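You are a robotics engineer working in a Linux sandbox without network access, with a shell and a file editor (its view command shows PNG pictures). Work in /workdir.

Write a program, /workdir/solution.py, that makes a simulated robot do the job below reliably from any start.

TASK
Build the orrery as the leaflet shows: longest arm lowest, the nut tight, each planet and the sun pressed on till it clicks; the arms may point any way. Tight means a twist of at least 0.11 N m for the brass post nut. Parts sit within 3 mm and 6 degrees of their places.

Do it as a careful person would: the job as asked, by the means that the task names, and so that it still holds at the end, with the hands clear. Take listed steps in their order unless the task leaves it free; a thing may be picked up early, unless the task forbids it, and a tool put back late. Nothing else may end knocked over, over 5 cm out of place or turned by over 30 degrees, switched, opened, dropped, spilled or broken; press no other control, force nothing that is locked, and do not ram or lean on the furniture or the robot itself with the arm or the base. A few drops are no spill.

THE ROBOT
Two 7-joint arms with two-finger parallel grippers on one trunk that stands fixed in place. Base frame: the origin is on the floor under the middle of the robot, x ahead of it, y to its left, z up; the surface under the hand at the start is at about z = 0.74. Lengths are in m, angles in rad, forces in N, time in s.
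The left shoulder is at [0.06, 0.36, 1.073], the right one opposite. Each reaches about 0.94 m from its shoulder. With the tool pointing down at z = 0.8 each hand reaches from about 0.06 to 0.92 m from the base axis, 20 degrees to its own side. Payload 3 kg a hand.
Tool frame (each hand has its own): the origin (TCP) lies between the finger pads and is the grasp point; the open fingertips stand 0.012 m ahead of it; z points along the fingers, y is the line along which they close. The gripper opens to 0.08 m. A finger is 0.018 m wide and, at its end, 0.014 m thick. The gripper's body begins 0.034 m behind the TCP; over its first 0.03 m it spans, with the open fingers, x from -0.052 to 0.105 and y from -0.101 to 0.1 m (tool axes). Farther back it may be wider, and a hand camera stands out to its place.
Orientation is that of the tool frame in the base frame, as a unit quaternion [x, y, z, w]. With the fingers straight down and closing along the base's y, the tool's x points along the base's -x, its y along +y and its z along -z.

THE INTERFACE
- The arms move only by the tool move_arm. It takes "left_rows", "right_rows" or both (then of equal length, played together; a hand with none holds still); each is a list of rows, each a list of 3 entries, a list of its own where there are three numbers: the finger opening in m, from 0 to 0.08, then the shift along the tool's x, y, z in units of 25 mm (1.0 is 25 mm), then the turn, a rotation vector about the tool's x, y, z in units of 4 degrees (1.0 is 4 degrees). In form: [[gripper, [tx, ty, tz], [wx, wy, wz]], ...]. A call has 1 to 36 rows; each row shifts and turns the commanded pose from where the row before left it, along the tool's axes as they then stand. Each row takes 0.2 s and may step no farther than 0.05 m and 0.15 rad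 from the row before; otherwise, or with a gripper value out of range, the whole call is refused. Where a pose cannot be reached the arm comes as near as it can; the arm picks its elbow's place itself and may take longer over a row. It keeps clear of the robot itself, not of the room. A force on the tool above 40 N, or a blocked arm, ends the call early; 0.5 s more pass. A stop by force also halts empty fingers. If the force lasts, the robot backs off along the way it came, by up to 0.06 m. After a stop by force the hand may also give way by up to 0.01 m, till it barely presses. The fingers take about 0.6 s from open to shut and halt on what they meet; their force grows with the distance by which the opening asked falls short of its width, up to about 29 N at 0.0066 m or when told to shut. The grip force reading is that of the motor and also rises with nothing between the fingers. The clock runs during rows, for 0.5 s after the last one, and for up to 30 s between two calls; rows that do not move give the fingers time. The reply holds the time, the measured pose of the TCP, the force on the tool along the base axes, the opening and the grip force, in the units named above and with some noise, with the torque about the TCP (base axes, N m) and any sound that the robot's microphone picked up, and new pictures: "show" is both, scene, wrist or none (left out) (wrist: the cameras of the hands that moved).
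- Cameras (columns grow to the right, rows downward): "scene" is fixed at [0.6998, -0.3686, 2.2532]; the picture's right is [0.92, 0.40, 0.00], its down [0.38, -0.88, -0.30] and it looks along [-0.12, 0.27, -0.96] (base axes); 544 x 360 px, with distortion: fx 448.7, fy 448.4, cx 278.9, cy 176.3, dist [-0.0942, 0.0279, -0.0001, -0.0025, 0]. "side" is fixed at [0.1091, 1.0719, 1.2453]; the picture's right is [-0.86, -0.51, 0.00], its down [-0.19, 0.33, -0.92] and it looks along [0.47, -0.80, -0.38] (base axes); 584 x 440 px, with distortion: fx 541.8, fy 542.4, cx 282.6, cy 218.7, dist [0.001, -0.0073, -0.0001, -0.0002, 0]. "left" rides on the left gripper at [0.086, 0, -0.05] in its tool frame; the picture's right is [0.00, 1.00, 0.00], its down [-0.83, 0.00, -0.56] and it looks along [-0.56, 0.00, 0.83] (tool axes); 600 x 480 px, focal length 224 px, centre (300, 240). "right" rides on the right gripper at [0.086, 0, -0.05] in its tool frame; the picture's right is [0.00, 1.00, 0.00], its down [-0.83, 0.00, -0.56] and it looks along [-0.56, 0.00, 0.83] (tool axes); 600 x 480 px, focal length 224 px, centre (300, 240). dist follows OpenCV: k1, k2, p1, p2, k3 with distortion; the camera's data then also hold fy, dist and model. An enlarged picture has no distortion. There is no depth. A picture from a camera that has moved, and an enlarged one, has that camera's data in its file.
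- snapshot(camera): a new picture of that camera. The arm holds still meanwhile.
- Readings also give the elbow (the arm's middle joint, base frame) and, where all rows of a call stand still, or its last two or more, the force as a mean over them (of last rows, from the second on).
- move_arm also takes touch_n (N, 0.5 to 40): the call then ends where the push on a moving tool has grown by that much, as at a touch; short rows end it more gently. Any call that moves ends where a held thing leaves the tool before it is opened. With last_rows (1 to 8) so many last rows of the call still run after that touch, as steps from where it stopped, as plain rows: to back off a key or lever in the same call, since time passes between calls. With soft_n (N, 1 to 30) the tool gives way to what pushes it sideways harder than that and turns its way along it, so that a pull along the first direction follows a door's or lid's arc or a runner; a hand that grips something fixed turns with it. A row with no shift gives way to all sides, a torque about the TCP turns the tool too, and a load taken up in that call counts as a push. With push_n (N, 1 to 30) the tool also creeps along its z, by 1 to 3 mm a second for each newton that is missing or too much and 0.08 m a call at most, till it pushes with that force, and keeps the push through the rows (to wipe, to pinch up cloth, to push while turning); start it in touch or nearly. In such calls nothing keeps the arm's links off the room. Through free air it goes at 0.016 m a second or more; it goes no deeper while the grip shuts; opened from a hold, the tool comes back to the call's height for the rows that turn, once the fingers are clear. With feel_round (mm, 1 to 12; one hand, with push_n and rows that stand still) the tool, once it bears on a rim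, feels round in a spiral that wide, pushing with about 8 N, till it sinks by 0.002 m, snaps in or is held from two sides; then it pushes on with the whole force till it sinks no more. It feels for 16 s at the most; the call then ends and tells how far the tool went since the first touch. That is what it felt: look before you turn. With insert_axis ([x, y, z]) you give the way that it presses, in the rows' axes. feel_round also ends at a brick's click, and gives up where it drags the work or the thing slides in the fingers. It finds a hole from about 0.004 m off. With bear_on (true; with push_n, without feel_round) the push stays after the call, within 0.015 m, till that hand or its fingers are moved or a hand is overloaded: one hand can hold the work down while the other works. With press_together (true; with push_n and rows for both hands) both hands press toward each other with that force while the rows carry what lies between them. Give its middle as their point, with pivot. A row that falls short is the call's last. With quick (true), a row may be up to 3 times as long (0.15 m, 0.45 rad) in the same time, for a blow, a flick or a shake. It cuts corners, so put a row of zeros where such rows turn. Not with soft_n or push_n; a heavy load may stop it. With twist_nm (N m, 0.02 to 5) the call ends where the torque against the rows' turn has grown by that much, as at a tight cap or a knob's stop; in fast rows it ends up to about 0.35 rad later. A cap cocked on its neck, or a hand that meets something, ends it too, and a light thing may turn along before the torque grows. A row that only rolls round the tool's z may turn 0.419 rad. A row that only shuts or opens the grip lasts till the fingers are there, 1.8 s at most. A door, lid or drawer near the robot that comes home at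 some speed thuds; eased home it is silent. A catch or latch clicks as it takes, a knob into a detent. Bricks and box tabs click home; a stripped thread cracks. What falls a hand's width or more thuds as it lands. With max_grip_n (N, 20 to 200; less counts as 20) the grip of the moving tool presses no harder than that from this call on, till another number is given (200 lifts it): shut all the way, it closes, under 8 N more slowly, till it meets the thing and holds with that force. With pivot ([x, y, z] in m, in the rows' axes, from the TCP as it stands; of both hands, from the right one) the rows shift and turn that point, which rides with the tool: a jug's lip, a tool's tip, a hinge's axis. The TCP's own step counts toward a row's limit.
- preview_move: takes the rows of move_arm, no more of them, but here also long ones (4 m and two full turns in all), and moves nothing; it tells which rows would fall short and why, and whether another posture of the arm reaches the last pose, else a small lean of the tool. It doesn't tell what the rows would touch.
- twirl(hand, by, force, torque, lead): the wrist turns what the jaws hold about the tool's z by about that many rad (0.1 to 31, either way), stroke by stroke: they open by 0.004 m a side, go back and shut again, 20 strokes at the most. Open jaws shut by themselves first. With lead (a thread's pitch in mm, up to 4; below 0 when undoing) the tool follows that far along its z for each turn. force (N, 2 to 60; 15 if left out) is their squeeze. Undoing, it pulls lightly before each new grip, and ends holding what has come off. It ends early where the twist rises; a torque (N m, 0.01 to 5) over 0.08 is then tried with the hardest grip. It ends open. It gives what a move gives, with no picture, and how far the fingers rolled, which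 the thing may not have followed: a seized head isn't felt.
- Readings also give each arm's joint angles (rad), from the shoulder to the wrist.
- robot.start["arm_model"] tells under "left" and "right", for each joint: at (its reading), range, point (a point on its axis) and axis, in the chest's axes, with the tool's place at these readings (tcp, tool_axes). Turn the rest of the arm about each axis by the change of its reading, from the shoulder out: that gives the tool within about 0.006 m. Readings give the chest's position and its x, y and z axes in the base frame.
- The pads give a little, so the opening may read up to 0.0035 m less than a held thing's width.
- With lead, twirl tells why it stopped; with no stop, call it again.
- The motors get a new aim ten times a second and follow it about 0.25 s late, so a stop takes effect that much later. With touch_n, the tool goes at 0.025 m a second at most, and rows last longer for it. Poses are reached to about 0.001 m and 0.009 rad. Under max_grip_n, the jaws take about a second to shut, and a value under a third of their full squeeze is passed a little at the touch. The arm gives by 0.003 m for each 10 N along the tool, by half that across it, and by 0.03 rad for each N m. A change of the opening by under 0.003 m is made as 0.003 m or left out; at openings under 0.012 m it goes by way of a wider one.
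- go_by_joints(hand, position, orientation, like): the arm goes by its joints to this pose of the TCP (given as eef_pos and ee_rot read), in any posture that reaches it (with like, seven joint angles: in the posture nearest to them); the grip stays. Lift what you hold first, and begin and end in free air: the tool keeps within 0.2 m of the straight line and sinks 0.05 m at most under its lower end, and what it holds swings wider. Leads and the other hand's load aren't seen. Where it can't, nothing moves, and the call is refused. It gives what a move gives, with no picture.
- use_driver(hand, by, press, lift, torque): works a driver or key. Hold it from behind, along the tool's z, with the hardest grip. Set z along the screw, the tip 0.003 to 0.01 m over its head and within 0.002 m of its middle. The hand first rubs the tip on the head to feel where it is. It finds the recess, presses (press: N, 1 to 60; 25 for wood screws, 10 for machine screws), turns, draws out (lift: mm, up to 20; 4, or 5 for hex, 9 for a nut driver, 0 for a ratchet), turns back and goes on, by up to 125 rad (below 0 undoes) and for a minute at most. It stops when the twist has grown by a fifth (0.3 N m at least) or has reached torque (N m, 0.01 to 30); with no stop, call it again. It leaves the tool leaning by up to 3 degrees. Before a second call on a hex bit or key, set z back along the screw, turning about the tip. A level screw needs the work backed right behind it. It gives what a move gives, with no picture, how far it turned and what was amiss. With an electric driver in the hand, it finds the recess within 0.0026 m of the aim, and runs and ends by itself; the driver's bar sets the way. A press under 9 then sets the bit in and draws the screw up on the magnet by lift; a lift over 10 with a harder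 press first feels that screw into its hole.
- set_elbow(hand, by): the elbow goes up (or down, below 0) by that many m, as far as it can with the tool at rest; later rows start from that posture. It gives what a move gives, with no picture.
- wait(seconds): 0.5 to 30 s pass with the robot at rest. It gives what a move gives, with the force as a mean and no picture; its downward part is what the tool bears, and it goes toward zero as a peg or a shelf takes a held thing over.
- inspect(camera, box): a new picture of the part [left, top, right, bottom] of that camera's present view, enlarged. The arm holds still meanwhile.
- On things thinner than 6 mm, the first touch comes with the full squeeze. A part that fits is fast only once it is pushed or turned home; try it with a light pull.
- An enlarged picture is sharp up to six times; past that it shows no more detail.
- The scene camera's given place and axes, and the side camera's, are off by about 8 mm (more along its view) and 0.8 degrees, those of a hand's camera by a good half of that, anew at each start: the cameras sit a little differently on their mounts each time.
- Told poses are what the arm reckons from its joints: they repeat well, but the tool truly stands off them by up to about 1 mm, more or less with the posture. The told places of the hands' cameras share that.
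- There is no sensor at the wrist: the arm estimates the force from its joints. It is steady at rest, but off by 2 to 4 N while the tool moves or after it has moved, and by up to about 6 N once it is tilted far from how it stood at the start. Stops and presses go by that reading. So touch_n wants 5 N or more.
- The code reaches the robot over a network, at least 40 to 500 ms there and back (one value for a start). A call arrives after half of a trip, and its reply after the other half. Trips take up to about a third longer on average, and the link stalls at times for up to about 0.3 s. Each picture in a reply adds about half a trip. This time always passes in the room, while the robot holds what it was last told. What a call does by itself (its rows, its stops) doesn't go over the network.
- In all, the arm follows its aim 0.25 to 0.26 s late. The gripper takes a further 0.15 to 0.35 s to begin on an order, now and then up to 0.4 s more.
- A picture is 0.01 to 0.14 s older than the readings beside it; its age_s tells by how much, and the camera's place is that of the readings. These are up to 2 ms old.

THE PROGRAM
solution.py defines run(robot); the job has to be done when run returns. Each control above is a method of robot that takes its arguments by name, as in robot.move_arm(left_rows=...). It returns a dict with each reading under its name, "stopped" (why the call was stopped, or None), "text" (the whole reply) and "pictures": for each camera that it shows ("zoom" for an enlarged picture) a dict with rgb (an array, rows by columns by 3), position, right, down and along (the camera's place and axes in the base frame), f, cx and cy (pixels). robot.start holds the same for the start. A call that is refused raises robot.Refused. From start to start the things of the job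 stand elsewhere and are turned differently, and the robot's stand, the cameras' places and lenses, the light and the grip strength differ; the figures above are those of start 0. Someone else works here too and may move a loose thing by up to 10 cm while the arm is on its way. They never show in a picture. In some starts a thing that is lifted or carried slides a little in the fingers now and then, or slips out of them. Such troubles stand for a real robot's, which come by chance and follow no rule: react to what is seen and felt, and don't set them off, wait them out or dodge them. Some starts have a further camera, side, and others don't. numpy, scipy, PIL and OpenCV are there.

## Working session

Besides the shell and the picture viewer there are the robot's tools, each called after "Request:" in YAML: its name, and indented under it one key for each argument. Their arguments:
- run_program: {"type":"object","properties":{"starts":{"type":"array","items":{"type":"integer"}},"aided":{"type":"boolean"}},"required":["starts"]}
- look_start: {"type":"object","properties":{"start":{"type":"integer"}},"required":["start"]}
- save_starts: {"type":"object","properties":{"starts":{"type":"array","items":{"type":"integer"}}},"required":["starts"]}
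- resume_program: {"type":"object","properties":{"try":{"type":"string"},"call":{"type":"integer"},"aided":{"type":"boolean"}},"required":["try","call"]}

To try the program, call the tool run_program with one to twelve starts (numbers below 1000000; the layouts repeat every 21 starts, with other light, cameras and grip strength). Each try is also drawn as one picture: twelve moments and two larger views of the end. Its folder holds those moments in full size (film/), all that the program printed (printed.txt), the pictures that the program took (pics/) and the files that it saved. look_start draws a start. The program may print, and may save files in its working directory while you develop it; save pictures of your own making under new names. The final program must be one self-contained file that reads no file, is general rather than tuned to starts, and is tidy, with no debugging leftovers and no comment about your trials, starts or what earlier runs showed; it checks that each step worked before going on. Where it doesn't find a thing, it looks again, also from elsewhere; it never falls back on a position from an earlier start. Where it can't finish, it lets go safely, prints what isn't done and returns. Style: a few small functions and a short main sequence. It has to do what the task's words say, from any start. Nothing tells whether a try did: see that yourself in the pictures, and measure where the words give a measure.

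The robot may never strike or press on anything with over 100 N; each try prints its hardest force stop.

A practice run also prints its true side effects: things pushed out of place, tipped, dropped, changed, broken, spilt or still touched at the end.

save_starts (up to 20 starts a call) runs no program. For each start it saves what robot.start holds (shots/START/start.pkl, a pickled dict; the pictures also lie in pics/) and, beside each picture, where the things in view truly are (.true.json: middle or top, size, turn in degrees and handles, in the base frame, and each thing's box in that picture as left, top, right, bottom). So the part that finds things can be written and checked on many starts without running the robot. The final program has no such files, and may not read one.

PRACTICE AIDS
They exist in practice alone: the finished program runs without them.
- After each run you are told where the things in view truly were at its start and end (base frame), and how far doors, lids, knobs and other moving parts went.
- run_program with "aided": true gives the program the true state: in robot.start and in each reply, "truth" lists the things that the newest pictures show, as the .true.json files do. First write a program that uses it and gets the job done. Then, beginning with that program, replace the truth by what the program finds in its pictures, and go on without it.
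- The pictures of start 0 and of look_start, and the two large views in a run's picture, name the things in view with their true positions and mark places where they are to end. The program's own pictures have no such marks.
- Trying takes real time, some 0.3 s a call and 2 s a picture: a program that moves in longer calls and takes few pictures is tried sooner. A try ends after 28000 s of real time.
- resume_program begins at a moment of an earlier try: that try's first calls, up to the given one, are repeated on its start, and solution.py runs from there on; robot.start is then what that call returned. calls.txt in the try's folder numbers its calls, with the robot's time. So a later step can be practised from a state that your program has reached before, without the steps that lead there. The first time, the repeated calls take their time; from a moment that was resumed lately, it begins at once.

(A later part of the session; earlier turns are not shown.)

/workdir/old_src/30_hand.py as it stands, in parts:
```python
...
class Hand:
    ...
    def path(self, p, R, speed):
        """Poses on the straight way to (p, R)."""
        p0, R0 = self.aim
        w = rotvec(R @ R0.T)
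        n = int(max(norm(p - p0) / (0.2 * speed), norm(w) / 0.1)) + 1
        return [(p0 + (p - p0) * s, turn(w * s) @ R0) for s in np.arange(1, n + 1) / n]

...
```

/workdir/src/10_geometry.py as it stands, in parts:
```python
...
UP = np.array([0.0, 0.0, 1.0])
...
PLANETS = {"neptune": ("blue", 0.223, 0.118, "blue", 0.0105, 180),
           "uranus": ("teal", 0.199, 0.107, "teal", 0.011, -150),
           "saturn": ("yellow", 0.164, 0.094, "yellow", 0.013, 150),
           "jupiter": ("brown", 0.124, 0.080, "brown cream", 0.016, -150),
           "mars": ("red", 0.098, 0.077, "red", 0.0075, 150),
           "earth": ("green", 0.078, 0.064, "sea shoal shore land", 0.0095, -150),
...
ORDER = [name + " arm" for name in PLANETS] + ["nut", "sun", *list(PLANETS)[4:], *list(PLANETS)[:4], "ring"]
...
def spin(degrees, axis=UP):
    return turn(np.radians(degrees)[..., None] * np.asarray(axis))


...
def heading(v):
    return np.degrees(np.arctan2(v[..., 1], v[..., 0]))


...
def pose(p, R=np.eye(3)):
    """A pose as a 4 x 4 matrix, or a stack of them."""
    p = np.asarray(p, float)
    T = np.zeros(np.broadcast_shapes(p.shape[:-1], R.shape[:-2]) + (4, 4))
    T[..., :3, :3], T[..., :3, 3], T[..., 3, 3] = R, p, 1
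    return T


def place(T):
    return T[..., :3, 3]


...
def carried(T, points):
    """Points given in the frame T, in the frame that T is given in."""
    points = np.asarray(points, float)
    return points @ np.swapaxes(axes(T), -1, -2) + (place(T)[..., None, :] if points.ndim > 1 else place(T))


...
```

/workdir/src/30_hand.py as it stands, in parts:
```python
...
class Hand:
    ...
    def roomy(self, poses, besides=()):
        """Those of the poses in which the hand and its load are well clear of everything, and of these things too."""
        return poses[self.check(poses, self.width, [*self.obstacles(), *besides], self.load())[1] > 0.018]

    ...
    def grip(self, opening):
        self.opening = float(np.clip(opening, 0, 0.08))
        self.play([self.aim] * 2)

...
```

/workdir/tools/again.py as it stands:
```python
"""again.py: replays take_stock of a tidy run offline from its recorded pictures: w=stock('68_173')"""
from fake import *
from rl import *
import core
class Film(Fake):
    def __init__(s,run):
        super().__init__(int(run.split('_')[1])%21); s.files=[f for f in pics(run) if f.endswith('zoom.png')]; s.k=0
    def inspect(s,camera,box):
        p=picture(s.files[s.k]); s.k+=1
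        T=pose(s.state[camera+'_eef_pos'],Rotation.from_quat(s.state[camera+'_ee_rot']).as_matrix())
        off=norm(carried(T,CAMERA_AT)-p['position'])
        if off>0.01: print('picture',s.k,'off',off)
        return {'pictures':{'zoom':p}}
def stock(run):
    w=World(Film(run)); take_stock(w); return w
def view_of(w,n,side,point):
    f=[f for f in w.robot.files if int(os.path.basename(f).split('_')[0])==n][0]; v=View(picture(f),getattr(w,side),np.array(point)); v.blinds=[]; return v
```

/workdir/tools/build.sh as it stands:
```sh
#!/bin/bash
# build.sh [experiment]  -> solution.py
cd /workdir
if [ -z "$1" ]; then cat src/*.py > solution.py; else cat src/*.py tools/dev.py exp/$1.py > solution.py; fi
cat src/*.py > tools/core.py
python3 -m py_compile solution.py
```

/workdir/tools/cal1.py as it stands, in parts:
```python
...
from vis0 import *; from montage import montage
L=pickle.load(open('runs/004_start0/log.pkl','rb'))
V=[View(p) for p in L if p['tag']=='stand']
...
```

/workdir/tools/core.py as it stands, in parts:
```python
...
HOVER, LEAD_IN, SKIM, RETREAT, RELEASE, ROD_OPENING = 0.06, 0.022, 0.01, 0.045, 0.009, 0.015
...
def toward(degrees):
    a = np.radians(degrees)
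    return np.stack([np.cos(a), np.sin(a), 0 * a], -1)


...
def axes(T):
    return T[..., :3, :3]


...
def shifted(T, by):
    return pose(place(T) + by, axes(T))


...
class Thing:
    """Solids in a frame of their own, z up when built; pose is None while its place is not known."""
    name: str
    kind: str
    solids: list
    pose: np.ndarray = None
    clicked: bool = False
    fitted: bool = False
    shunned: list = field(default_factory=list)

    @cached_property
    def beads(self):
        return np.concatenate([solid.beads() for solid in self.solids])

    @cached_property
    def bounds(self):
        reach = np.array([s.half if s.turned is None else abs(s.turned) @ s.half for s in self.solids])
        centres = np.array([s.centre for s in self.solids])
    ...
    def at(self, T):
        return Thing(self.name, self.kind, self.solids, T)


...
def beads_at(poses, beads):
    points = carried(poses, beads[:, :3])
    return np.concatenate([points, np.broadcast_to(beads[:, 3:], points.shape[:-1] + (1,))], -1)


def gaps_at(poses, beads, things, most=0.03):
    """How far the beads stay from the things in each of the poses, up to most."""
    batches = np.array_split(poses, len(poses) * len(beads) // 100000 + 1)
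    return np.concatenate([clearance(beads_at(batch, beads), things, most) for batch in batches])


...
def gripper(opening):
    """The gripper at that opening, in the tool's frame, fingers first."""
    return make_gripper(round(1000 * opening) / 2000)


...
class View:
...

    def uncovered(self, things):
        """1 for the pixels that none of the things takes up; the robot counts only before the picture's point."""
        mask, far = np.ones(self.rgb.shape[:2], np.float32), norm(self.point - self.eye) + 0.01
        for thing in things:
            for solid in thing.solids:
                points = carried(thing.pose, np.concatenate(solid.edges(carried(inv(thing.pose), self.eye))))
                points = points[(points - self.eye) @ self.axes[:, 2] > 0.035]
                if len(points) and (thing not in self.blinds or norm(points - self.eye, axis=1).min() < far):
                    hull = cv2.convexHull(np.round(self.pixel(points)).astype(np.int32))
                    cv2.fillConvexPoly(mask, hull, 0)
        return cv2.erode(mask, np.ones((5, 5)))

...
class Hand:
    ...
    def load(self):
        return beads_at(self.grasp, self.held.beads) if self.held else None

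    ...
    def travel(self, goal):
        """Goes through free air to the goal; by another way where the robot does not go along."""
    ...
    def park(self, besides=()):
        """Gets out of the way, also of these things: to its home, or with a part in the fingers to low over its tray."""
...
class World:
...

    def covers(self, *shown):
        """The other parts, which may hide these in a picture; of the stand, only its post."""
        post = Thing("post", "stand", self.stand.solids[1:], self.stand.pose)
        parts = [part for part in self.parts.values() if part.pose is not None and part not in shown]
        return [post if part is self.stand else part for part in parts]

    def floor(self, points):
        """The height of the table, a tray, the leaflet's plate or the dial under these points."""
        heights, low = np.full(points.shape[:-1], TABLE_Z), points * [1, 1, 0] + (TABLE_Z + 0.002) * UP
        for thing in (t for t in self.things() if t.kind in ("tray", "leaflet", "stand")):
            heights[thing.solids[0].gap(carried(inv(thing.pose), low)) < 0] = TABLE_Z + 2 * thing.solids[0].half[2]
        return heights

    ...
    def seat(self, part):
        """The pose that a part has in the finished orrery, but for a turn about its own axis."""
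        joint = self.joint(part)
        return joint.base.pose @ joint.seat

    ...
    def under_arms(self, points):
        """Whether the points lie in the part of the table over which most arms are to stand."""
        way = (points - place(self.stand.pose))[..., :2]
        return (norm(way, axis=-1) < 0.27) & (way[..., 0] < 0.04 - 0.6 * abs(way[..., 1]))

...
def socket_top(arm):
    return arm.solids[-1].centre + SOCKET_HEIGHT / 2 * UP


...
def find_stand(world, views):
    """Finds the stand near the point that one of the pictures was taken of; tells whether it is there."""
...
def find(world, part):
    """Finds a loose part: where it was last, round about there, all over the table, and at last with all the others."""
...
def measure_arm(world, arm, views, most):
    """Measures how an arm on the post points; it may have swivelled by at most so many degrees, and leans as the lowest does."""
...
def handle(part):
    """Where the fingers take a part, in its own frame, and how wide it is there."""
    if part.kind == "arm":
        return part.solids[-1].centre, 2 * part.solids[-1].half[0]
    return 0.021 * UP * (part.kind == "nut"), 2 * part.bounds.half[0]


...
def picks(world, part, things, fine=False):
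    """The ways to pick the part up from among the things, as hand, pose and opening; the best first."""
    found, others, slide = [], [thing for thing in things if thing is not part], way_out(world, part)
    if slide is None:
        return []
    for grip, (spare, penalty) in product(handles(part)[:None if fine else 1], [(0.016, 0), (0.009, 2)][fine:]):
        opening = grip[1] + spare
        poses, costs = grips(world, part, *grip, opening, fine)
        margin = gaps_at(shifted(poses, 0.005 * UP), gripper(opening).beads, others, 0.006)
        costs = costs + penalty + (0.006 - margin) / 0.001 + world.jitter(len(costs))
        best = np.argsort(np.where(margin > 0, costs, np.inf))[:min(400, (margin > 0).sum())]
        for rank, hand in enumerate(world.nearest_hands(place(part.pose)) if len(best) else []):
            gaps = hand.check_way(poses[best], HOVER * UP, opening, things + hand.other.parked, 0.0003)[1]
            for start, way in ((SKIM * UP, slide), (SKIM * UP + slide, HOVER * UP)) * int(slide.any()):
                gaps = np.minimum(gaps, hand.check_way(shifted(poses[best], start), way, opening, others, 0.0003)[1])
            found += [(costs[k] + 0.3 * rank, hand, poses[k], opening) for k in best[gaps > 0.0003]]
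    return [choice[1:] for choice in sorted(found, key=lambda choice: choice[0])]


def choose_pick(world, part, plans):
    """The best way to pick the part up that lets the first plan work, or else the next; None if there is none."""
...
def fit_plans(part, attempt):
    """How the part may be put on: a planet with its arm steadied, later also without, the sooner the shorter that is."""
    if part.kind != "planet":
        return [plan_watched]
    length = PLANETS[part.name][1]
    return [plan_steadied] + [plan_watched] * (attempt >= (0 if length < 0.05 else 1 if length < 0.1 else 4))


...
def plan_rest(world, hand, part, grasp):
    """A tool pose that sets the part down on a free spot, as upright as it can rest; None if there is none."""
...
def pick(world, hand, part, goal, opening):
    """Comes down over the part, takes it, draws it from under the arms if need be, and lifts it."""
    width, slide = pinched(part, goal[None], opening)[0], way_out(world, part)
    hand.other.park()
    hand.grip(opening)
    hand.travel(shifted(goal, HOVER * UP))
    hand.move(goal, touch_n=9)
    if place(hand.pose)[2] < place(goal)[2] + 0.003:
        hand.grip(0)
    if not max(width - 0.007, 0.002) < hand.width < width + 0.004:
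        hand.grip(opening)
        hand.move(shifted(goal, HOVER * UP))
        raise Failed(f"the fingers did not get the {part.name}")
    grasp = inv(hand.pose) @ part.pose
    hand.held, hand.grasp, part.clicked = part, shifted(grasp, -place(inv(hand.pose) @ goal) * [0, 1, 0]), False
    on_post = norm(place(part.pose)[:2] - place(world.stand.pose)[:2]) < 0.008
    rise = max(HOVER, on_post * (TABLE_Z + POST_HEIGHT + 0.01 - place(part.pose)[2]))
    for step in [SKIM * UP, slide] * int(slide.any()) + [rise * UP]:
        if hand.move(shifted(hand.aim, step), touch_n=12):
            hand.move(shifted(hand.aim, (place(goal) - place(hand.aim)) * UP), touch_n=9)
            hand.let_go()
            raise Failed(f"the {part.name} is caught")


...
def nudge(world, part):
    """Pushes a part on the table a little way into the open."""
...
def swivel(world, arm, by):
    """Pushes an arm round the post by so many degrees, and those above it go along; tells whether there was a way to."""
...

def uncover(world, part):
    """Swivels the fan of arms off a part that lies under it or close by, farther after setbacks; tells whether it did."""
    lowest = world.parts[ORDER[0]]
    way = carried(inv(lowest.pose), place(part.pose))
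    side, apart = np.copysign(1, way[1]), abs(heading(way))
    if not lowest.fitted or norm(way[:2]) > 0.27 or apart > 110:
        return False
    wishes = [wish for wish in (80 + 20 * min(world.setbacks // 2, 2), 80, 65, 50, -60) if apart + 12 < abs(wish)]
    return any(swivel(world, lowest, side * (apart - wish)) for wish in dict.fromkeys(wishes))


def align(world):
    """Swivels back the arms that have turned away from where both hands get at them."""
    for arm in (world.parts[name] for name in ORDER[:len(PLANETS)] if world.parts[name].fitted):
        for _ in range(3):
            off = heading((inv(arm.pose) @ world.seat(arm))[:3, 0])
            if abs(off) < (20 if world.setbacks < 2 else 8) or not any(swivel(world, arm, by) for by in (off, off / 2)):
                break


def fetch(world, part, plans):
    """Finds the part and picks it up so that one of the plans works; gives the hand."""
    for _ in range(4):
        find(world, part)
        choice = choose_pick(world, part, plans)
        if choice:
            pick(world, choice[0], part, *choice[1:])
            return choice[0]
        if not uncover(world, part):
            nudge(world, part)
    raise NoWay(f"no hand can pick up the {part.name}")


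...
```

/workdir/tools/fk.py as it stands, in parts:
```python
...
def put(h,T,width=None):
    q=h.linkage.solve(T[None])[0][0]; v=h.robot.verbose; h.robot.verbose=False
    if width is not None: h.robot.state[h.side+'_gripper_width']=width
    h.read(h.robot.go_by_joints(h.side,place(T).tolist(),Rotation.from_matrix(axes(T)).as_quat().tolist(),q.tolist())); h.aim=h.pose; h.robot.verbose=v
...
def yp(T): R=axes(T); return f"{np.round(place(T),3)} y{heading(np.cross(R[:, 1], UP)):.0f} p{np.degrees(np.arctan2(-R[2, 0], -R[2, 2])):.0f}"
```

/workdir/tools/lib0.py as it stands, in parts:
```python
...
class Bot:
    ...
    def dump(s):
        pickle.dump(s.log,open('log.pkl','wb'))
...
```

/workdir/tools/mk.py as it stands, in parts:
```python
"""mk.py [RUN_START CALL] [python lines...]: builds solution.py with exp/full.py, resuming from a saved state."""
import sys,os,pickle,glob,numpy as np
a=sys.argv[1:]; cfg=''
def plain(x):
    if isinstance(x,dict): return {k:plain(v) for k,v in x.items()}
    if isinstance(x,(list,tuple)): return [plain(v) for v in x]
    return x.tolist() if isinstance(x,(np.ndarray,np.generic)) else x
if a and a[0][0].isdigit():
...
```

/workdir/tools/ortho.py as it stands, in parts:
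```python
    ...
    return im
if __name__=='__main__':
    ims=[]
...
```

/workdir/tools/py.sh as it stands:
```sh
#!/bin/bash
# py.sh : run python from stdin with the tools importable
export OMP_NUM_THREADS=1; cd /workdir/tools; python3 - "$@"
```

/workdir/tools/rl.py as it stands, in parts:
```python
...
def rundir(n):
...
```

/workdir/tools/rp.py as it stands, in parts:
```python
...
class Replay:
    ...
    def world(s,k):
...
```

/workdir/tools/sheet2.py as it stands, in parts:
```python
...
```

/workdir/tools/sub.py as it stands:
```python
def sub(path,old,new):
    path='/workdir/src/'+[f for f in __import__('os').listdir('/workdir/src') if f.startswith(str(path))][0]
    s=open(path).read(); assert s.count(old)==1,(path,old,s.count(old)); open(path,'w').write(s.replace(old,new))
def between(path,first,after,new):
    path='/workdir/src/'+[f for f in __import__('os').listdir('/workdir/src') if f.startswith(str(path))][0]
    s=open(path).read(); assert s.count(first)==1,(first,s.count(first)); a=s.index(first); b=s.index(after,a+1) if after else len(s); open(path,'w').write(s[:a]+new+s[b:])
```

```bash
cd /workdir; tools/py.sh <<'E'
from sub import *
sub(15,'''    fitted: bool = False
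''','''    fitted: bool = False
    fumbled: bool = False
''')
sub(70,'''    if not max(width - 0.007, 0.002) < hand.width < width + 0.004:
        hand.grip(opening)''','''    part.fumbled = not max(width - 0.007, 0.002) < hand.width < width + 0.004
    if part.fumbled:
        hand.grip(opening)''')
sub(60,'''    """The ways to pick the part up from among the things, as hand, pose and opening; the best first."""''','''    """The ways to pick the part up from among the things, as hand, pose and opening; the best first.

    After a grip that failed, the fingers keep farther from what lies beside the part."""''')
sub(60,'''        best = np.argsort(np.where(margin > 0, costs, np.inf))[:min(400, (margin > 0).sum())]''','''        roomy = np.flatnonzero(margin > 0.0025 * (world.setbacks % 3) * part.fumbled)
        best = roomy[np.argsort(costs[roomy])[:400]]''')
between(70,'def uncover','def align','''def uncover(world, part):
    """Swivels the fan of arms off a part that lies under it or close by, farther after setbacks; tells whether it did.

    The lowest arm is pushed first, then any that has not gone along."""
    for arm in world.arms():
        way = carried(inv(arm.pose), place(part.pose))
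        side, apart = np.copysign(1, way[1]), abs(heading(way)) + 32 * (arm.name != ORDER[0])
        if norm(way[:2]) < socket_top(arm)[0] + 0.047:
            wishes = [wish for wish in (80 + 20 * min(world.setbacks // 2, 2), 80, 65, 50, -60) if apart + 12 < abs(wish)]
            if any(swivel(world, arm, side * (apart - wish)) for wish in dict.fromkeys(wishes)):
                return True
    return False


''')
sub(70,'''    for arm in (world.parts[name] for name in ORDER[:len(PLANETS)] if world.parts[name].fitted):''','''    for arm in world.arms():''')
sub(50,'''    def covers(self, *shown):''','''    def arms(self):
        """The arms on the post, the lowest first."""
        return [self.parts[name] for name in ORDER[:len(PLANETS)] if self.parts[name].fitted]

    def covers(self, *shown):''')
sub(70,'''    for _ in range(4):
        find(world, part)''','''    for _ in range(7):
        find(world, part)''')
E
tools/build.sh; tools/py.sh <<'E'
from again import *
w=stock('68_179')
calls=[int(l.split()[0]) for l in open(rundir('68_179')+'/calls.txt') if 'inspect' in l]
for f,c in zip(w.robot.files,calls):
    n=int(os.path.basename(f).split('_')[0])
    if 1600<n<1660: print(n,c)
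def state(heads):
    w.stand.pose=pose([0.53,0.027,0.74])
    for n in ORDER[:-1]:
        p=w.parts[n]; p.pose=w.seat(p); p.fitted=True
        if p.kind=='arm': p.pose=pose(place(p.pose),spin(heads[ORDER.index(n)]))
    w.parts['ring'].pose=pose([0.461,-0.043,0.742])
    return dict(parts={n:(p.pose,p.fitted) for n,p in w.parts.items()},props=[p.pose for p in w.props],corner=w.corner,mount={h.side:h.mount for h in w.hands},cast={h.side:h.cast for h in w.hands})
print(w.parts['ring'].bounds)
S={2:state([106,-175,142,-161,134,-168,-16,137]),1:state([180,-150,150,-150,150,-150,0,150])}
for n in (1603,1654,1684,1723):
  for side in ('right',):
    V=view_of(w,n,side,carried(w.stand.pose,0.1*UP)); print(find_stand(w,[V]),place(w.stand.pose))
    for a in w.arms(): measure_arm(w,a,[V],180)
    hs=[round(heading(a.pose[:3,0])) for a in w.arms()]; print(n,hs)
    if n==1603: S[1]=state(hs)
pickle.dump(dict(states=S),open(rundir('68_179')+'/log.pkl','wb'))
E
awk '$1>=1545 && $1<=1660 {printf "%s %s %s; ",$1,$2,substr($4,1,4)}' runs/068_start179/calls.txt
```

```text
1603 1533
1608 1538
1610 1540
1612 1542
1618 1548
1628 1558
1632 1562
1634 1564
1636 1566
1639 1568
1644 1573
1654 1583
1659 1588
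Solid(kind='block', centre=array([0., 0., 0.]), half=array([0.0225, 0.0225, 0.002 ]), colour=None, bore=0.0, turned=None)
True [0.5323 0.0357 0.74  ]
1603 [176, -153, 154, -151, 142, -151, -1, 155]
True [0.5321 0.0356 0.74  ]
1654 [149, -159, 151, -154, 141, -153, -4, 154]
True [0.5255 0.0346 0.74  ]
1684 [126, -159, 148, -157, 138, -154, -5, 151]
True [0.5379 0.0243 0.74  ]
1723 [106, -176, 141, -163, 133, -170, -17, 143]
1545 2896.2 go_b; 1546 2898.2 go_b; 1547 2900.1 go_b; 1548 2900.4 insp; 1549 2905.0 move; 1550 2906.8 go_b; 1551 2908.6 go_b; 1552 2911.7 move; 1553 2913.7 move; 1554 2916.7 move; 1555 2920.0 go_b; 1556 2921.6 go_b; 1557 2923.3 go_b; 1558 2923.5 insp; 1559 2926.2 go_b; 1560 2928.0 go_b; 1561 2929.7 go_b; 1562 2929.9 insp; 1563 2932.7 go_b; 1564 2932.9 insp; 1565 2936.0 go_b; 1566 2936.2 insp; 1567 2939.6 go_b; 1568 2939.8 insp; 1569 2943.2 go_b; 1570 2945.2 go_b; 1571 2947.2 go_b; 1572 2949.2 go_b; 1573 2949.4 insp; 1574 2956.4 move; 1575 2958.3 go_b; 1576 2961.4 move; 1577 2967.9 move; 1578 2969.0 move; 1579 2971.2 move; 1580 2973.3 go_b; 1581 2975.3 go_b; 1582 2978.4 go_b; 1583 2978.6 insp; 1584 2985.2 go_b; 1585 2987.4 go_b; 1586 2989.2 go_b; 1587 2990.9 go_b; 1588 2991.1 insp; 1589 2992.6 go_b; 1590 2994.1 go_b; 1591 2995.7 go_b; 1592 2995.8 insp; 1593 3016.8 go_b; 1594 3017.8 go_b; 1595 3018.2 insp; 1596 3020.4 go_b; 1597 3022.2 go_b; 1598 3024.0 go_b; 1599 3024.2 insp; 1600 3030.3 move; 1601 3032.0 go_b; 1602 3034.1 go_b; 1603 3036.1 go_b; 1604 3039.2 move; 1605 3045.7 move; 1606 3046.8 move; 1607 3048.9 move; 1608 3051.5 go_b; 1609 3053.3 go_b; 1610 3055.8 go_b; 1611 3058.8 go_b; 1612 3060.8 go_b; 1613 3061.0 insp; 1614 3066.6 go_b; 1615 3068.7 go_b; 1616 3070.6 go_b; 1617 3072.4 go_b; 1618 3074.1 go_b; 1619 3074.3 insp; 1620 3076.0 go_b; 1621 3077.7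 go_b; 1622 3079.4 go_b; 1623 3079.6 insp; 1624 3101.1 go_b; 1625 3102.3 go_b; 1626 3102.5 insp; 1627 3104.8 go_b; 1628 3106.6 go_b; 1629 3108.5 go_b; 1630 3110.3 go_b; 1631 3111.4 go_b; 1632 3111.6 insp; 1633 3132.2 go_b; 1634 3134.0 go_b; 1635 3135.8 go_b; 1636 3136.0 insp; 1637 3137.6 go_b; 1638 3139.5 go_b; 1639 3141.4 go_b; 1640 3141.6 insp; 1641 3147.8 go_b; 1642 3149.8 go_b; 1643 3151.9 go_b; 1644 3153.6 move; 1645 3155.5 go_b; 1646 3158.8 move; 1647 3165.3 move; 1648 3166.4 move; 1649 3168.4 move; 1650 3170.3 go_b; 1651 3170.5 insp; 1652 3176.3 go_b; 1653 3178.7 go_b; 1654 3180.7 go_b; 1655 3182.4 go_b; 1656 3184.2 go_b; 1657 3184.4 insp; 1658 3186.0 go_b; 1659 3187.5 go_b; 1660 3189.2 go_b; 
```

```bash
cd /workdir; cat > tools/lag.py <<'E'
"""lag.py RUN CALL NAME follow [x y]...: fetch of a part under the arms when the upper arms follow only partly"""
from fk import *
import core
def trial(run,call,name,follow,xy=None):
    w=world(run,call,verbose=False); part=w.parts[name]; log=[]; w.setbacks=1; t0=time.process_time()
    if xy is not None:
        p=place(w.stand.pose)+xy[0]*toward(xy[1]); low=(beads_at(part.pose,part.beads)@[0,0,1,-1]).min()
        part.pose=pose([p[0],p[1],place(part.pose)[2]-low+w.floor(p[None])[0]],axes(part.pose))
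    true={a.name:heading(a.pose[:3,0]) for a in w.arms()}
    def review(w):
        pushed=True
        for a in w.arms():
            d=(heading(a.pose[:3,0])-true[a.name]+180)%360-180
            if abs(d)>0.5:
                if pushed: log.append(f'{a.name[:3]}{d:+.0f}')
                true[a.name]+=d*(1 if pushed else follow); pushed=False
            a.pose=pose(place(a.pose),spin(true[a.name]))
        for n in ORDER:
            if w.parts[n].fitted and w.parts[n].kind!='arm': w.parts[n].pose=w.seat(w.parts[n])
    core.review=review; core.find=lambda w,p:None
    def pick(w,h,part,T,op):
        h.other.park(); h.grip(op); h.travel(shifted(T,HOVER*UP)); put(h,T,handle(part)[1]); h.held,h.grasp=part,inv(T)@part.pose; put(h,shifted(T,HOVER*UP))
    core.pick=pick
    def spy(w,p): nudge(w,p); log.append('nudge')
    core.nudge=spy
    for attempt in range(1,6):
        try:
            if not w.under_arms(place(part.pose)): align(w)
            plans=fit_plans(part,attempt); h=core.fetch(w,part,plans+[plan_rest]); log.append('PICKED'); log.append('direct' if any(p(w,h,part,h.grasp) for p in plans) else 'rest' if plan_rest(w,h,part,h.grasp) else 'STUCK'); break
        except Failed as e: log.append(f'[{str(e)[:22]}]'); w.setbacks+=1
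    print(run,name,follow,xy,' '.join(log),f'{time.process_time()-t0:.0f}s',flush=True)
if __name__=='__main__':
    a=sys.argv; trial(a[1],int(a[2]),a[3],float(a[4]),[float(x) for x in a[5:7]] or None)
E
nproc; cd tools; export OMP_NUM_THREADS=1; (timeout 500 python3 lag.py 68_179 1 ring 0.15 & timeout 500 python3 lag.py 68_179 1 ring 1 & timeout 500 python3 lag.py 68_179 2 ring 0.15 & python3 - <<'E'
from fk import *
w=world('68_173',1,verbose=False); v=w.parts['venus']; v.fumbled=True
real=w.props[1].at(shifted(w.props[1].pose,np.array([0,0.003,0])))
for sb in range(1,4):
    w.setbacks=sb
    h,T,op=choose_pick(w,v,fit_plans(v,sb)+[plan_rest])
    hs=np.arange(0,0.012,0.0005); g=gaps_at(shifted(T,hs[:,None]*UP),gripper(op).beads,[real])
    print(sb,h.side,yp(T),op,'stops',hs[(g>0).argmax()],'model gap',gaps_at(T[None],gripper(op).beads,[w.props[1]]))
E
wait)
```

```text
2
68_179 ring 1.0 None nep-31 PICKED direct 6s
1 right [ 0.566 -0.114  0.753] y89 p-0 0.034 stops 0.0 model gap [0.007]
2 right [ 0.566 -0.114  0.754] y89 p-11 0.034 stops 0.0 model gap [0.005]
3 right [ 0.566 -0.114  0.754] y-106 p-11 0.026999999999999996 stops 0.007 model gap [0.001]
68_179 ring 0.15 None nep-31 ura-25 jup-23 ear-20 PICKED direct 17s
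68_179 ring 0.15 None jup-22 [no hand gets at the ri] ura-28 PICKED direct 30s
```

```bash
cd /workdir/tools; export OMP_NUM_THREADS=1; python3 - <<'E' > /tmp/jobs.txt
import pickle,glob,random
from core import ORDER
random.seed(3)
runs=[d for d in sorted(glob.glob('/workdir/runs/067_*')) if d[-3:] not in('150','152')]
for k in range(44):
    d=random.choice(runs); S=pickle.load(open(d+'/log.pkl','rb'))['states']
    name=random.choice(['ring','ring','jupiter','saturn','uranus','neptune','mercury','venus','earth','mars'])
    call=next(c for c in sorted(S) if next((n for n in ORDER if not S[c]['parts'][n][1]),None)==name)
    print('67_'+d[-3:],call,name,random.choice([0.15,0.15,1]),round(random.uniform(0.1,0.17),3),random.choice([-1,1])*random.randint(90,180))
E
timeout 560 xargs -P2 -L1 python3 lag.py < /tmp/jobs.txt 2>&1 | cut -c1-250
```

```text
67_166 ring 1.0 [0.101, 123.0] nep+23 PICKED direct 5s
67_157 mars 1.0 [0.109, 170.0] nep+71 PICKED direct 14s
67_163 venus 0.15 [0.145, -119.0] PICKED direct 7s
67_163 saturn 0.15 [0.17, 159.0] nep+57 PICKED direct 24s
67_166 ring 0.15 [0.155, 150.0] nep+49 PICKED direct 7s
67_156 earth 0.15 [0.152, -110.0] PICKED direct 16s
67_166 venus 0.15 [0.162, -94.0] PICKED direct 4s
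67_166 mercury 1.0 [0.155, 140.0] PICKED rest 5s
67_159 mercury 1.0 [0.158, 158.0] nep+56 PICKED rest 11s
67_166 mercury 1.0 [0.116, 177.0] nep+73 PICKED rest 14s
67_151 uranus 1.0 [0.147, -179.0] nep+78 PICKED direct 10s
67_156 venus 0.15 [0.118, 170.0] nep+72 sat-36 PICKED direct 51s
67_160 earth 1.0 [0.14, -171.0] nep-72 PICKED direct 19s
67_162 ring 0.15 [0.156, 109.0] PICKED direct 2s
67_151 uranus 0.15 [0.154, -95.0] PICKED direct 4s
67_166 mars 0.15 [0.126, 160.0] nep+56 sat+45 PICKED rest 17s
67_166 uranus 0.15 [0.109, 171.0] nep+66 sat+44 PICKED direct 39s
67_159 earth 0.15 [0.17, 90.0] PICKED direct 10s
67_159 mars 0.15 [0.111, -133.0] PICKED direct 4s
67_155 ring 1.0 [0.137, -142.0] nep-44 PICKED rest 8s
67_160 neptune 0.15 [0.163, 138.0] PICKED rest 10s
67_163 uranus 0.15 [0.144, -128.0] PICKED direct 3s
67_161 uranus 1.0 [0.121, 91.0] PICKED direct 3s
67_161 mars 0.15 [0.101, -97.0] PICKED direct 8s
67_162 earth 0.15 [0.145, -169.0] nep-67 ura+43 PICKED direct 25s
67_159 venus 0.15 [0.141, -137.0] PICKED rest 6s
67_159 venus 0.15 [0.141, 112.0] PICKED direct 10s
67_160 venus 0.15 [0.148, 167.0] nep+66 sat-40 PICKED direct 21s
67_161 ring 0.15 [0.168, -129.0] PICKED direct 2s
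67_160 jupiter 0.15 [0.153, 128.0] PICKED direct 5s
67_163 saturn 1.0 [0.156, -131.0] PICKED direct 3s
67_160 neptune 1.0 [0.158, 111.0] PICKED rest 4s
67_155 neptune 1.0 [0.146, 124.0] PICKED direct 2s
67_157 ring 0.15 [0.137, -130.0] PICKED direct 2s
67_156 mercury 1.0 [0.149, -166.0] nep-65 PICKED rest 13s
67_160 mars 0.15 [0.129, 149.0] nep+49 sat+40 PICKED direct 26s
67_160 mercury 0.15 [0.129, 94.0] PICKED direct 7s
67_166 jupiter 0.15 [0.124, -169.0] nep-70 ura+34 PICKED direct 68s
67_157 ring 1.0 [0.132, 159.0] nep+61 PICKED direct 7s
67_160 saturn 0.15 [0.16, 105.0] PICKED direct 4s
67_161 jupiter 0.15 [0.1, 161.0] nep+55 sat-46 PICKED rest 51s
67_157 ring 0.15 [0.163, -145.0] nep-44 ura-35 PICKED direct 13s
67_163 uranus 0.15 [0.146, 96.0] PICKED direct 3s
67_166 ring 0.15 [0.134, -111.0] nep-13 ura-12 jup-18 PICKED direct 19s
```

```bash
cd /workdir; python3 tools/mk.py 68_179 1 "_ls=load_state" "def load_state(w,d): _ls(w,d); review(w)"; python3 -m py_compile solution.py
```

```text
(no output)
```

Request:
resume_program:
  try: "068_start179"
  call: 1567

```text
start 179: the program ran to its end; ended at 3793 s after 485 calls; force stops 0; side effects: none; picture: runs/069_start179/film.png
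truly, at the start (base frame, m): orrery stand middle [0.558, 0.11, 0.811], turned -88.0 degrees; blue neptune arm middle [0.53, 0.342, 0.808], turned 0.0 degrees; teal uranus arm middle [0.518, -0.102, 0.802], turned 0.0 degrees; yellow saturn arm middle [0.565, 0.235, 0.787], turned -172.0 degrees; brown jupiter arm middle [0.681, 0.004, 0.78], turned 94.0 degrees; red mars arm middle [0.425, 0.121, 0.778], turned -97.0 degrees; green earth arm middle [0.409, -0.164, 0.781], turned 23.0 degrees; white venus arm middle [0.581, 0.586, 0.772], turned 55.0 degrees; grey mercury arm middle [0.863, -0.168, 0.762], turned 18.0 degrees; cream planet ring middle [0.673, -0.272, 0.76], turned -90.0 degrees; blue neptune ball middle [0.603, -0.316, 0.759], turned 91.0 degrees; teal uranus ball middle [0.459, 0.493, 0.758], turned 143.0 degrees; yellow saturn ball middle [0.74, -0.319, 0.758], turned -3.0 degrees; brown jupiter ball middle [0.506, 0.594, 0.753], turned -49.0 degrees; red mars ball middle [0.675, -0.174, 0.755], turned -76.0 degrees; green earth ball middle [0.399, 0.223, 0.747], turned 89.0 degrees
truly, at the end (base frame, m): orrery stand middle [0.53, 0.027, 0.811], turned -89.0 degrees; blue neptune arm middle [0.42, 0.019, 0.835], turned -176.0 degrees; teal uranus arm middle [0.444, -0.019, 0.841], turned -151.0 degrees; yellow saturn arm middle [0.456, 0.057, 0.846], turned 157.0 degrees; brown jupiter arm middle [0.477, -0.001, 0.851], turned -152.0 degrees; red mars arm middle [0.491, 0.051, 0.862], turned 146.0 degrees; green earth arm middle [0.497, 0.012, 0.866], turned -155.0 degrees; white venus arm middle [0.554, 0.026, 0.874], turned -1.0 degrees; grey mercury arm middle [0.514, 0.034, 0.879], turned 155.0 degrees; cream planet ring middle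 [0.403, 0.081, 0.802], turned 18.0 degrees; blue neptune ball middle [0.303, 0.01, 0.897], turned -41.0 degrees; teal uranus ball middle [0.351, -0.07, 0.899], turned -155.0 degrees; yellow saturn ball middle [0.375, 0.09, 0.899], turned 9.0 degrees; brown jupiter ball middle [0.417, -0.033, 0.901], turned -136.0 degrees; red mars ball middle [0.446, 0.08, 0.905], turned -63.0 degrees; green earth ball middle [0.457, -0.007, 0.904], turned -18.0 degrees
73] y0 p-20 F [1, -1, 1] w 0.0  
#481 pic140 left  
#482 t=3788 L go_b  [0.4783, 0.0413, 1.0736] y0 p-20 F [1, 0, 0] w 0.0  
#483 pic141 left  
#484 t=3790 L go_b  [0.4419, 0.243, 1.1341] y0 p-10 F [1, -2, 2] w 0.0  
#485 t=3792 L go_b  [0.34, 0.3807, 1.1199] y-0 p0 F [-1, -1, 1] w 0.0  
#486 t=3793 R go_b  [0.4688, -0.2475, 1.0818] y120 p-21 F [-2, -1, 2] w 0.0  
RSS 514 CPU 112
FAILED Budget()
```

```bash
cd /workdir; grep -v "go_b\|pic" runs/069_start179/printed.txt | cut -c1-140 | head -120
```

```text
dial [0.5301 0.0271] [176, -153, 154, -152, 142, -152, 0, 154]
STEP ring at call 6
close ring True 0.87 [ 0.462 -0.043  0.743] 0
#16 t=2973 R move  [0.5033, -0.0318, 0.945] y-165 p10 F [0, 0, 0] w 0.0 cpu5 
#18 t=2978 R move {'touch_n': 9} [0.3033, -0.0003, 0.8933] y-173 p-0 F [0, -2, 2] w 0.0  
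#19 t=2985 R move {'touch_n': 9} [0.3256, 0.1281, 0.8931] y154 p-0 F [-1, -2, 1] w 0.0  
#20 t=2986 R move  [0.3228, 0.1223, 0.8935] y155 p-0 F [-1, 0, 1] w 0.0  
#21 t=2988 R move  [0.3227, 0.1229, 0.9527] y155 p-0 F [-1, -2, 2] w 0.0  
dial [0.5302 0.027 ] [147, -159, 151, -179, 141, -154, -3, 153]
SWIVELLED neptune arm -31 True
close ring True 0.87 [ 0.462 -0.043  0.743] 0
#38 t=3025 L move  [0.3403, 0.3793, 1.12] y-0 p-0 F [0, -1, 1] w 0.0  
#41 t=3032 L move {'touch_n': 9} [0.3602, -0.0816, 0.8981] y-146 p0 F [1, 0, 2] w 0.0  
#42 t=3038 L move {'touch_n': 9} [0.3296, 0.0089, 0.8981] y-173 p0 F [-1, -2, 1] w 0.0  
#43 t=3040 L move  [0.3299, 0.0028, 0.8982] y-172 p0 F [0, 0, 1] w 0.0  
#44 t=3042 L move  [0.33, 0.0034, 0.958] y-172 p0 F [-1, -1, -1] w 0.0  
dial [0.5292 0.027 ] [146, 178, 142, -155, 140, -155, -3, 153]
SWIVELLED uranus arm -25 True
close ring True 0.87 [ 0.462 -0.043  0.743] 0
#62 t=3078 L move  [0.3404, 0.3798, 1.1199] y0 p-0 F [-1, 0, 1] w 0.0  
#65 t=3085 L move {'touch_n': 9} [0.4464, -0.0671, 0.8944] y-130 p-20 F [-1, -1, -1] w 0.0  
#66 t=3093 L move {'touch_n': 9} [0.4061, -0.0021, 0.8946] y-165 p-20 F [1, -1, 1] w 0.0  
#67 t=3094 L move  [0.4078, -0.0081, 0.8951] y-163 p-20 F [-1, 0, 1] w 0.0  
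#68 t=3096 L move  [0.4078, -0.0078, 0.9544] y-163 p-20 F [0, 0, 1] w 0.0  
dial [0.5291 0.027 ] [146, 178, 142, 178, 134, -159, -7, 147]
SWIVELLED jupiter arm -29 True
close ring True 0.88 [ 0.462 -0.043  0.743] 0
#81 t=3120 R move  [0.4726, -0.0428, 0.9222] y180 p24 F [-1, 0, 0] w 0.0612  
#87 t=3132 R move {'touch_n': 9} [0.4619, -0.0426, 0.7553] y60 p22 F [0, 0, 2] w 0.0612  
#88 t=3135 R move  [0.4613, -0.0429, 0.7556] y60 p22 F [-1, 0, 2] w 0.0423  
#89 t=3138 R move {'touch_n': 12} [0.461, -0.0429, 0.8154] y60 p22 F [1, 1, 1] w 0.0423  
Trying again: the ring has left the fingers.
dial [0.53   0.0271] [146, 178, 142, 178, 134, -161, -9, 144]
seated inf [-14.4 -38.5  35.1] 0.5 w0.29
close ring True 0.60 [0.437 0.101 0.742] 5
#113 t=3182 R move  [0.3401, -0.3799, 1.12] y-0 p0 F [-1, -2, 2] w 0.0  
#117 t=3190 R move {'touch_n': 9} [0.3682, 0.1876, 0.893] y-45 p0 F [-2, -1, 3] w 0.0  
#118 t=3203 R move {'touch_n': 9} [0.3377, -0.097, 0.8933] y33 p0 F [-2, -1, 1] w 0.0  
#119 t=3204 R move  [0.335, -0.0919, 0.8931] y31 p0 F [-1, 0, 1] w 0.0  
#120 t=3206 R move  [0.3349, -0.0917, 0.9534] y31 p0 F [0, -1, 1] w 0.0  
dial [0.53  0.027] [-141, -163, 153, -173, 137, -164, -6, 148]
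SWIVELLED neptune arm 76 True
close ring False 0.14 [0.437 0.101 0.742] 5
Trying again: the ring is nowhere to be seen.
#242 t=3392 R move  [0.4152, -0.3637, 1.0731] y90 p-20 F [-1, -2, 2] w 0.0 cpu8 
#245 t=3398 R move {'touch_n': 9} [0.3832, -0.1469, 0.8924] y50 p-0 F [0, -2, 3] w 0.0  
#246 t=3406 R move {'touch_n': 9} [0.3049, -0.007, 0.8934] y9 p0 F [-2, 0, 1] w 0.0  
#247 t=3407 R move  [0.3056, -0.0127, 0.8925] y10 p0 F [-2, -1, 1] w 0.0  
#248 t=3409 R move  [0.3054, -0.013, 0.9526] y10 p0 F [-1, -2, 2] w 0.0  
dial [0.5299 0.0268] [-178, 158, 152, -172, 136, 167, -8, 147]
SWIVELLED neptune arm -39 True
#252 t=3420 L move  [0.4728, 0.0268, 1.0656] y0 p10 F [1, -1, 1] w 0.0 cpu4 
#258 t=3433 L move {'touch_n': 9} [0.3616, 0.14, 0.8952] y146 p0 F [1, -1, 1] w 0.0  
#259 t=3442 L move {'touch_n': 9} [0.3398, -0.045, 0.8947] y-160 p0 F [0, 0, 2] w 0.0  
#260 t=3443 L move  [0.3385, -0.0397, 0.8947] y-161 p0 F [0, -1, 2] w 0.0  
#261 t=3445 L move  [0.3377, -0.039, 0.9546] y-161 p0 F [0, -1, 0] w 0.0  
dial [0.5293 0.0267] [-176, -151, 154, -170, 137, -161, -6, 149]
SWIVELLED uranus arm 52 True
#267 t=3459 R move  [0.3403, -0.3799, 1.12] y-0 p0 F [-1, 0, 1] w 0.0  
#270 t=3467 R move {'touch_n': 9} [0.4027, 0.0414, 0.8921] y84 p0 F [-2, 0, 3] w 0.0  
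#271 t=3473 R move {'touch_n': 9} [0.408, -0.0117, 0.8919] y108 p-0 F [-1, -2, 2] w 0.0  
#272 t=3474 R move  [0.4062, -0.0063, 0.8919] y105 p0 F [-1, -3, 1] w 0.0  
#273 t=3477 R move  [0.4058, -0.006, 0.9522] y105 p-0 F [-1, -2, 1] w 0.0  
dial [0.5303 0.0273] [-176, -151, 157, -152, 146, 176, -2, 154]
SWIVELLED jupiter arm 21 True
SWIVELLED earth arm 34 False
SWIVELLED earth arm 17 False
close ring False 0.30 [0.401 0.079 0.757] 40
Trying again: the ring is nowhere to be seen.
SWIVELLED earth arm 34 False
SWIVELLED earth arm 17 False
RSS 514 CPU 112
FAILED Budget()
                                                                                                                                            
```

```bash
cd /workdir; python3 tools/sheet2.py 069_start179 1 3000 3 195
```

```text
47
```

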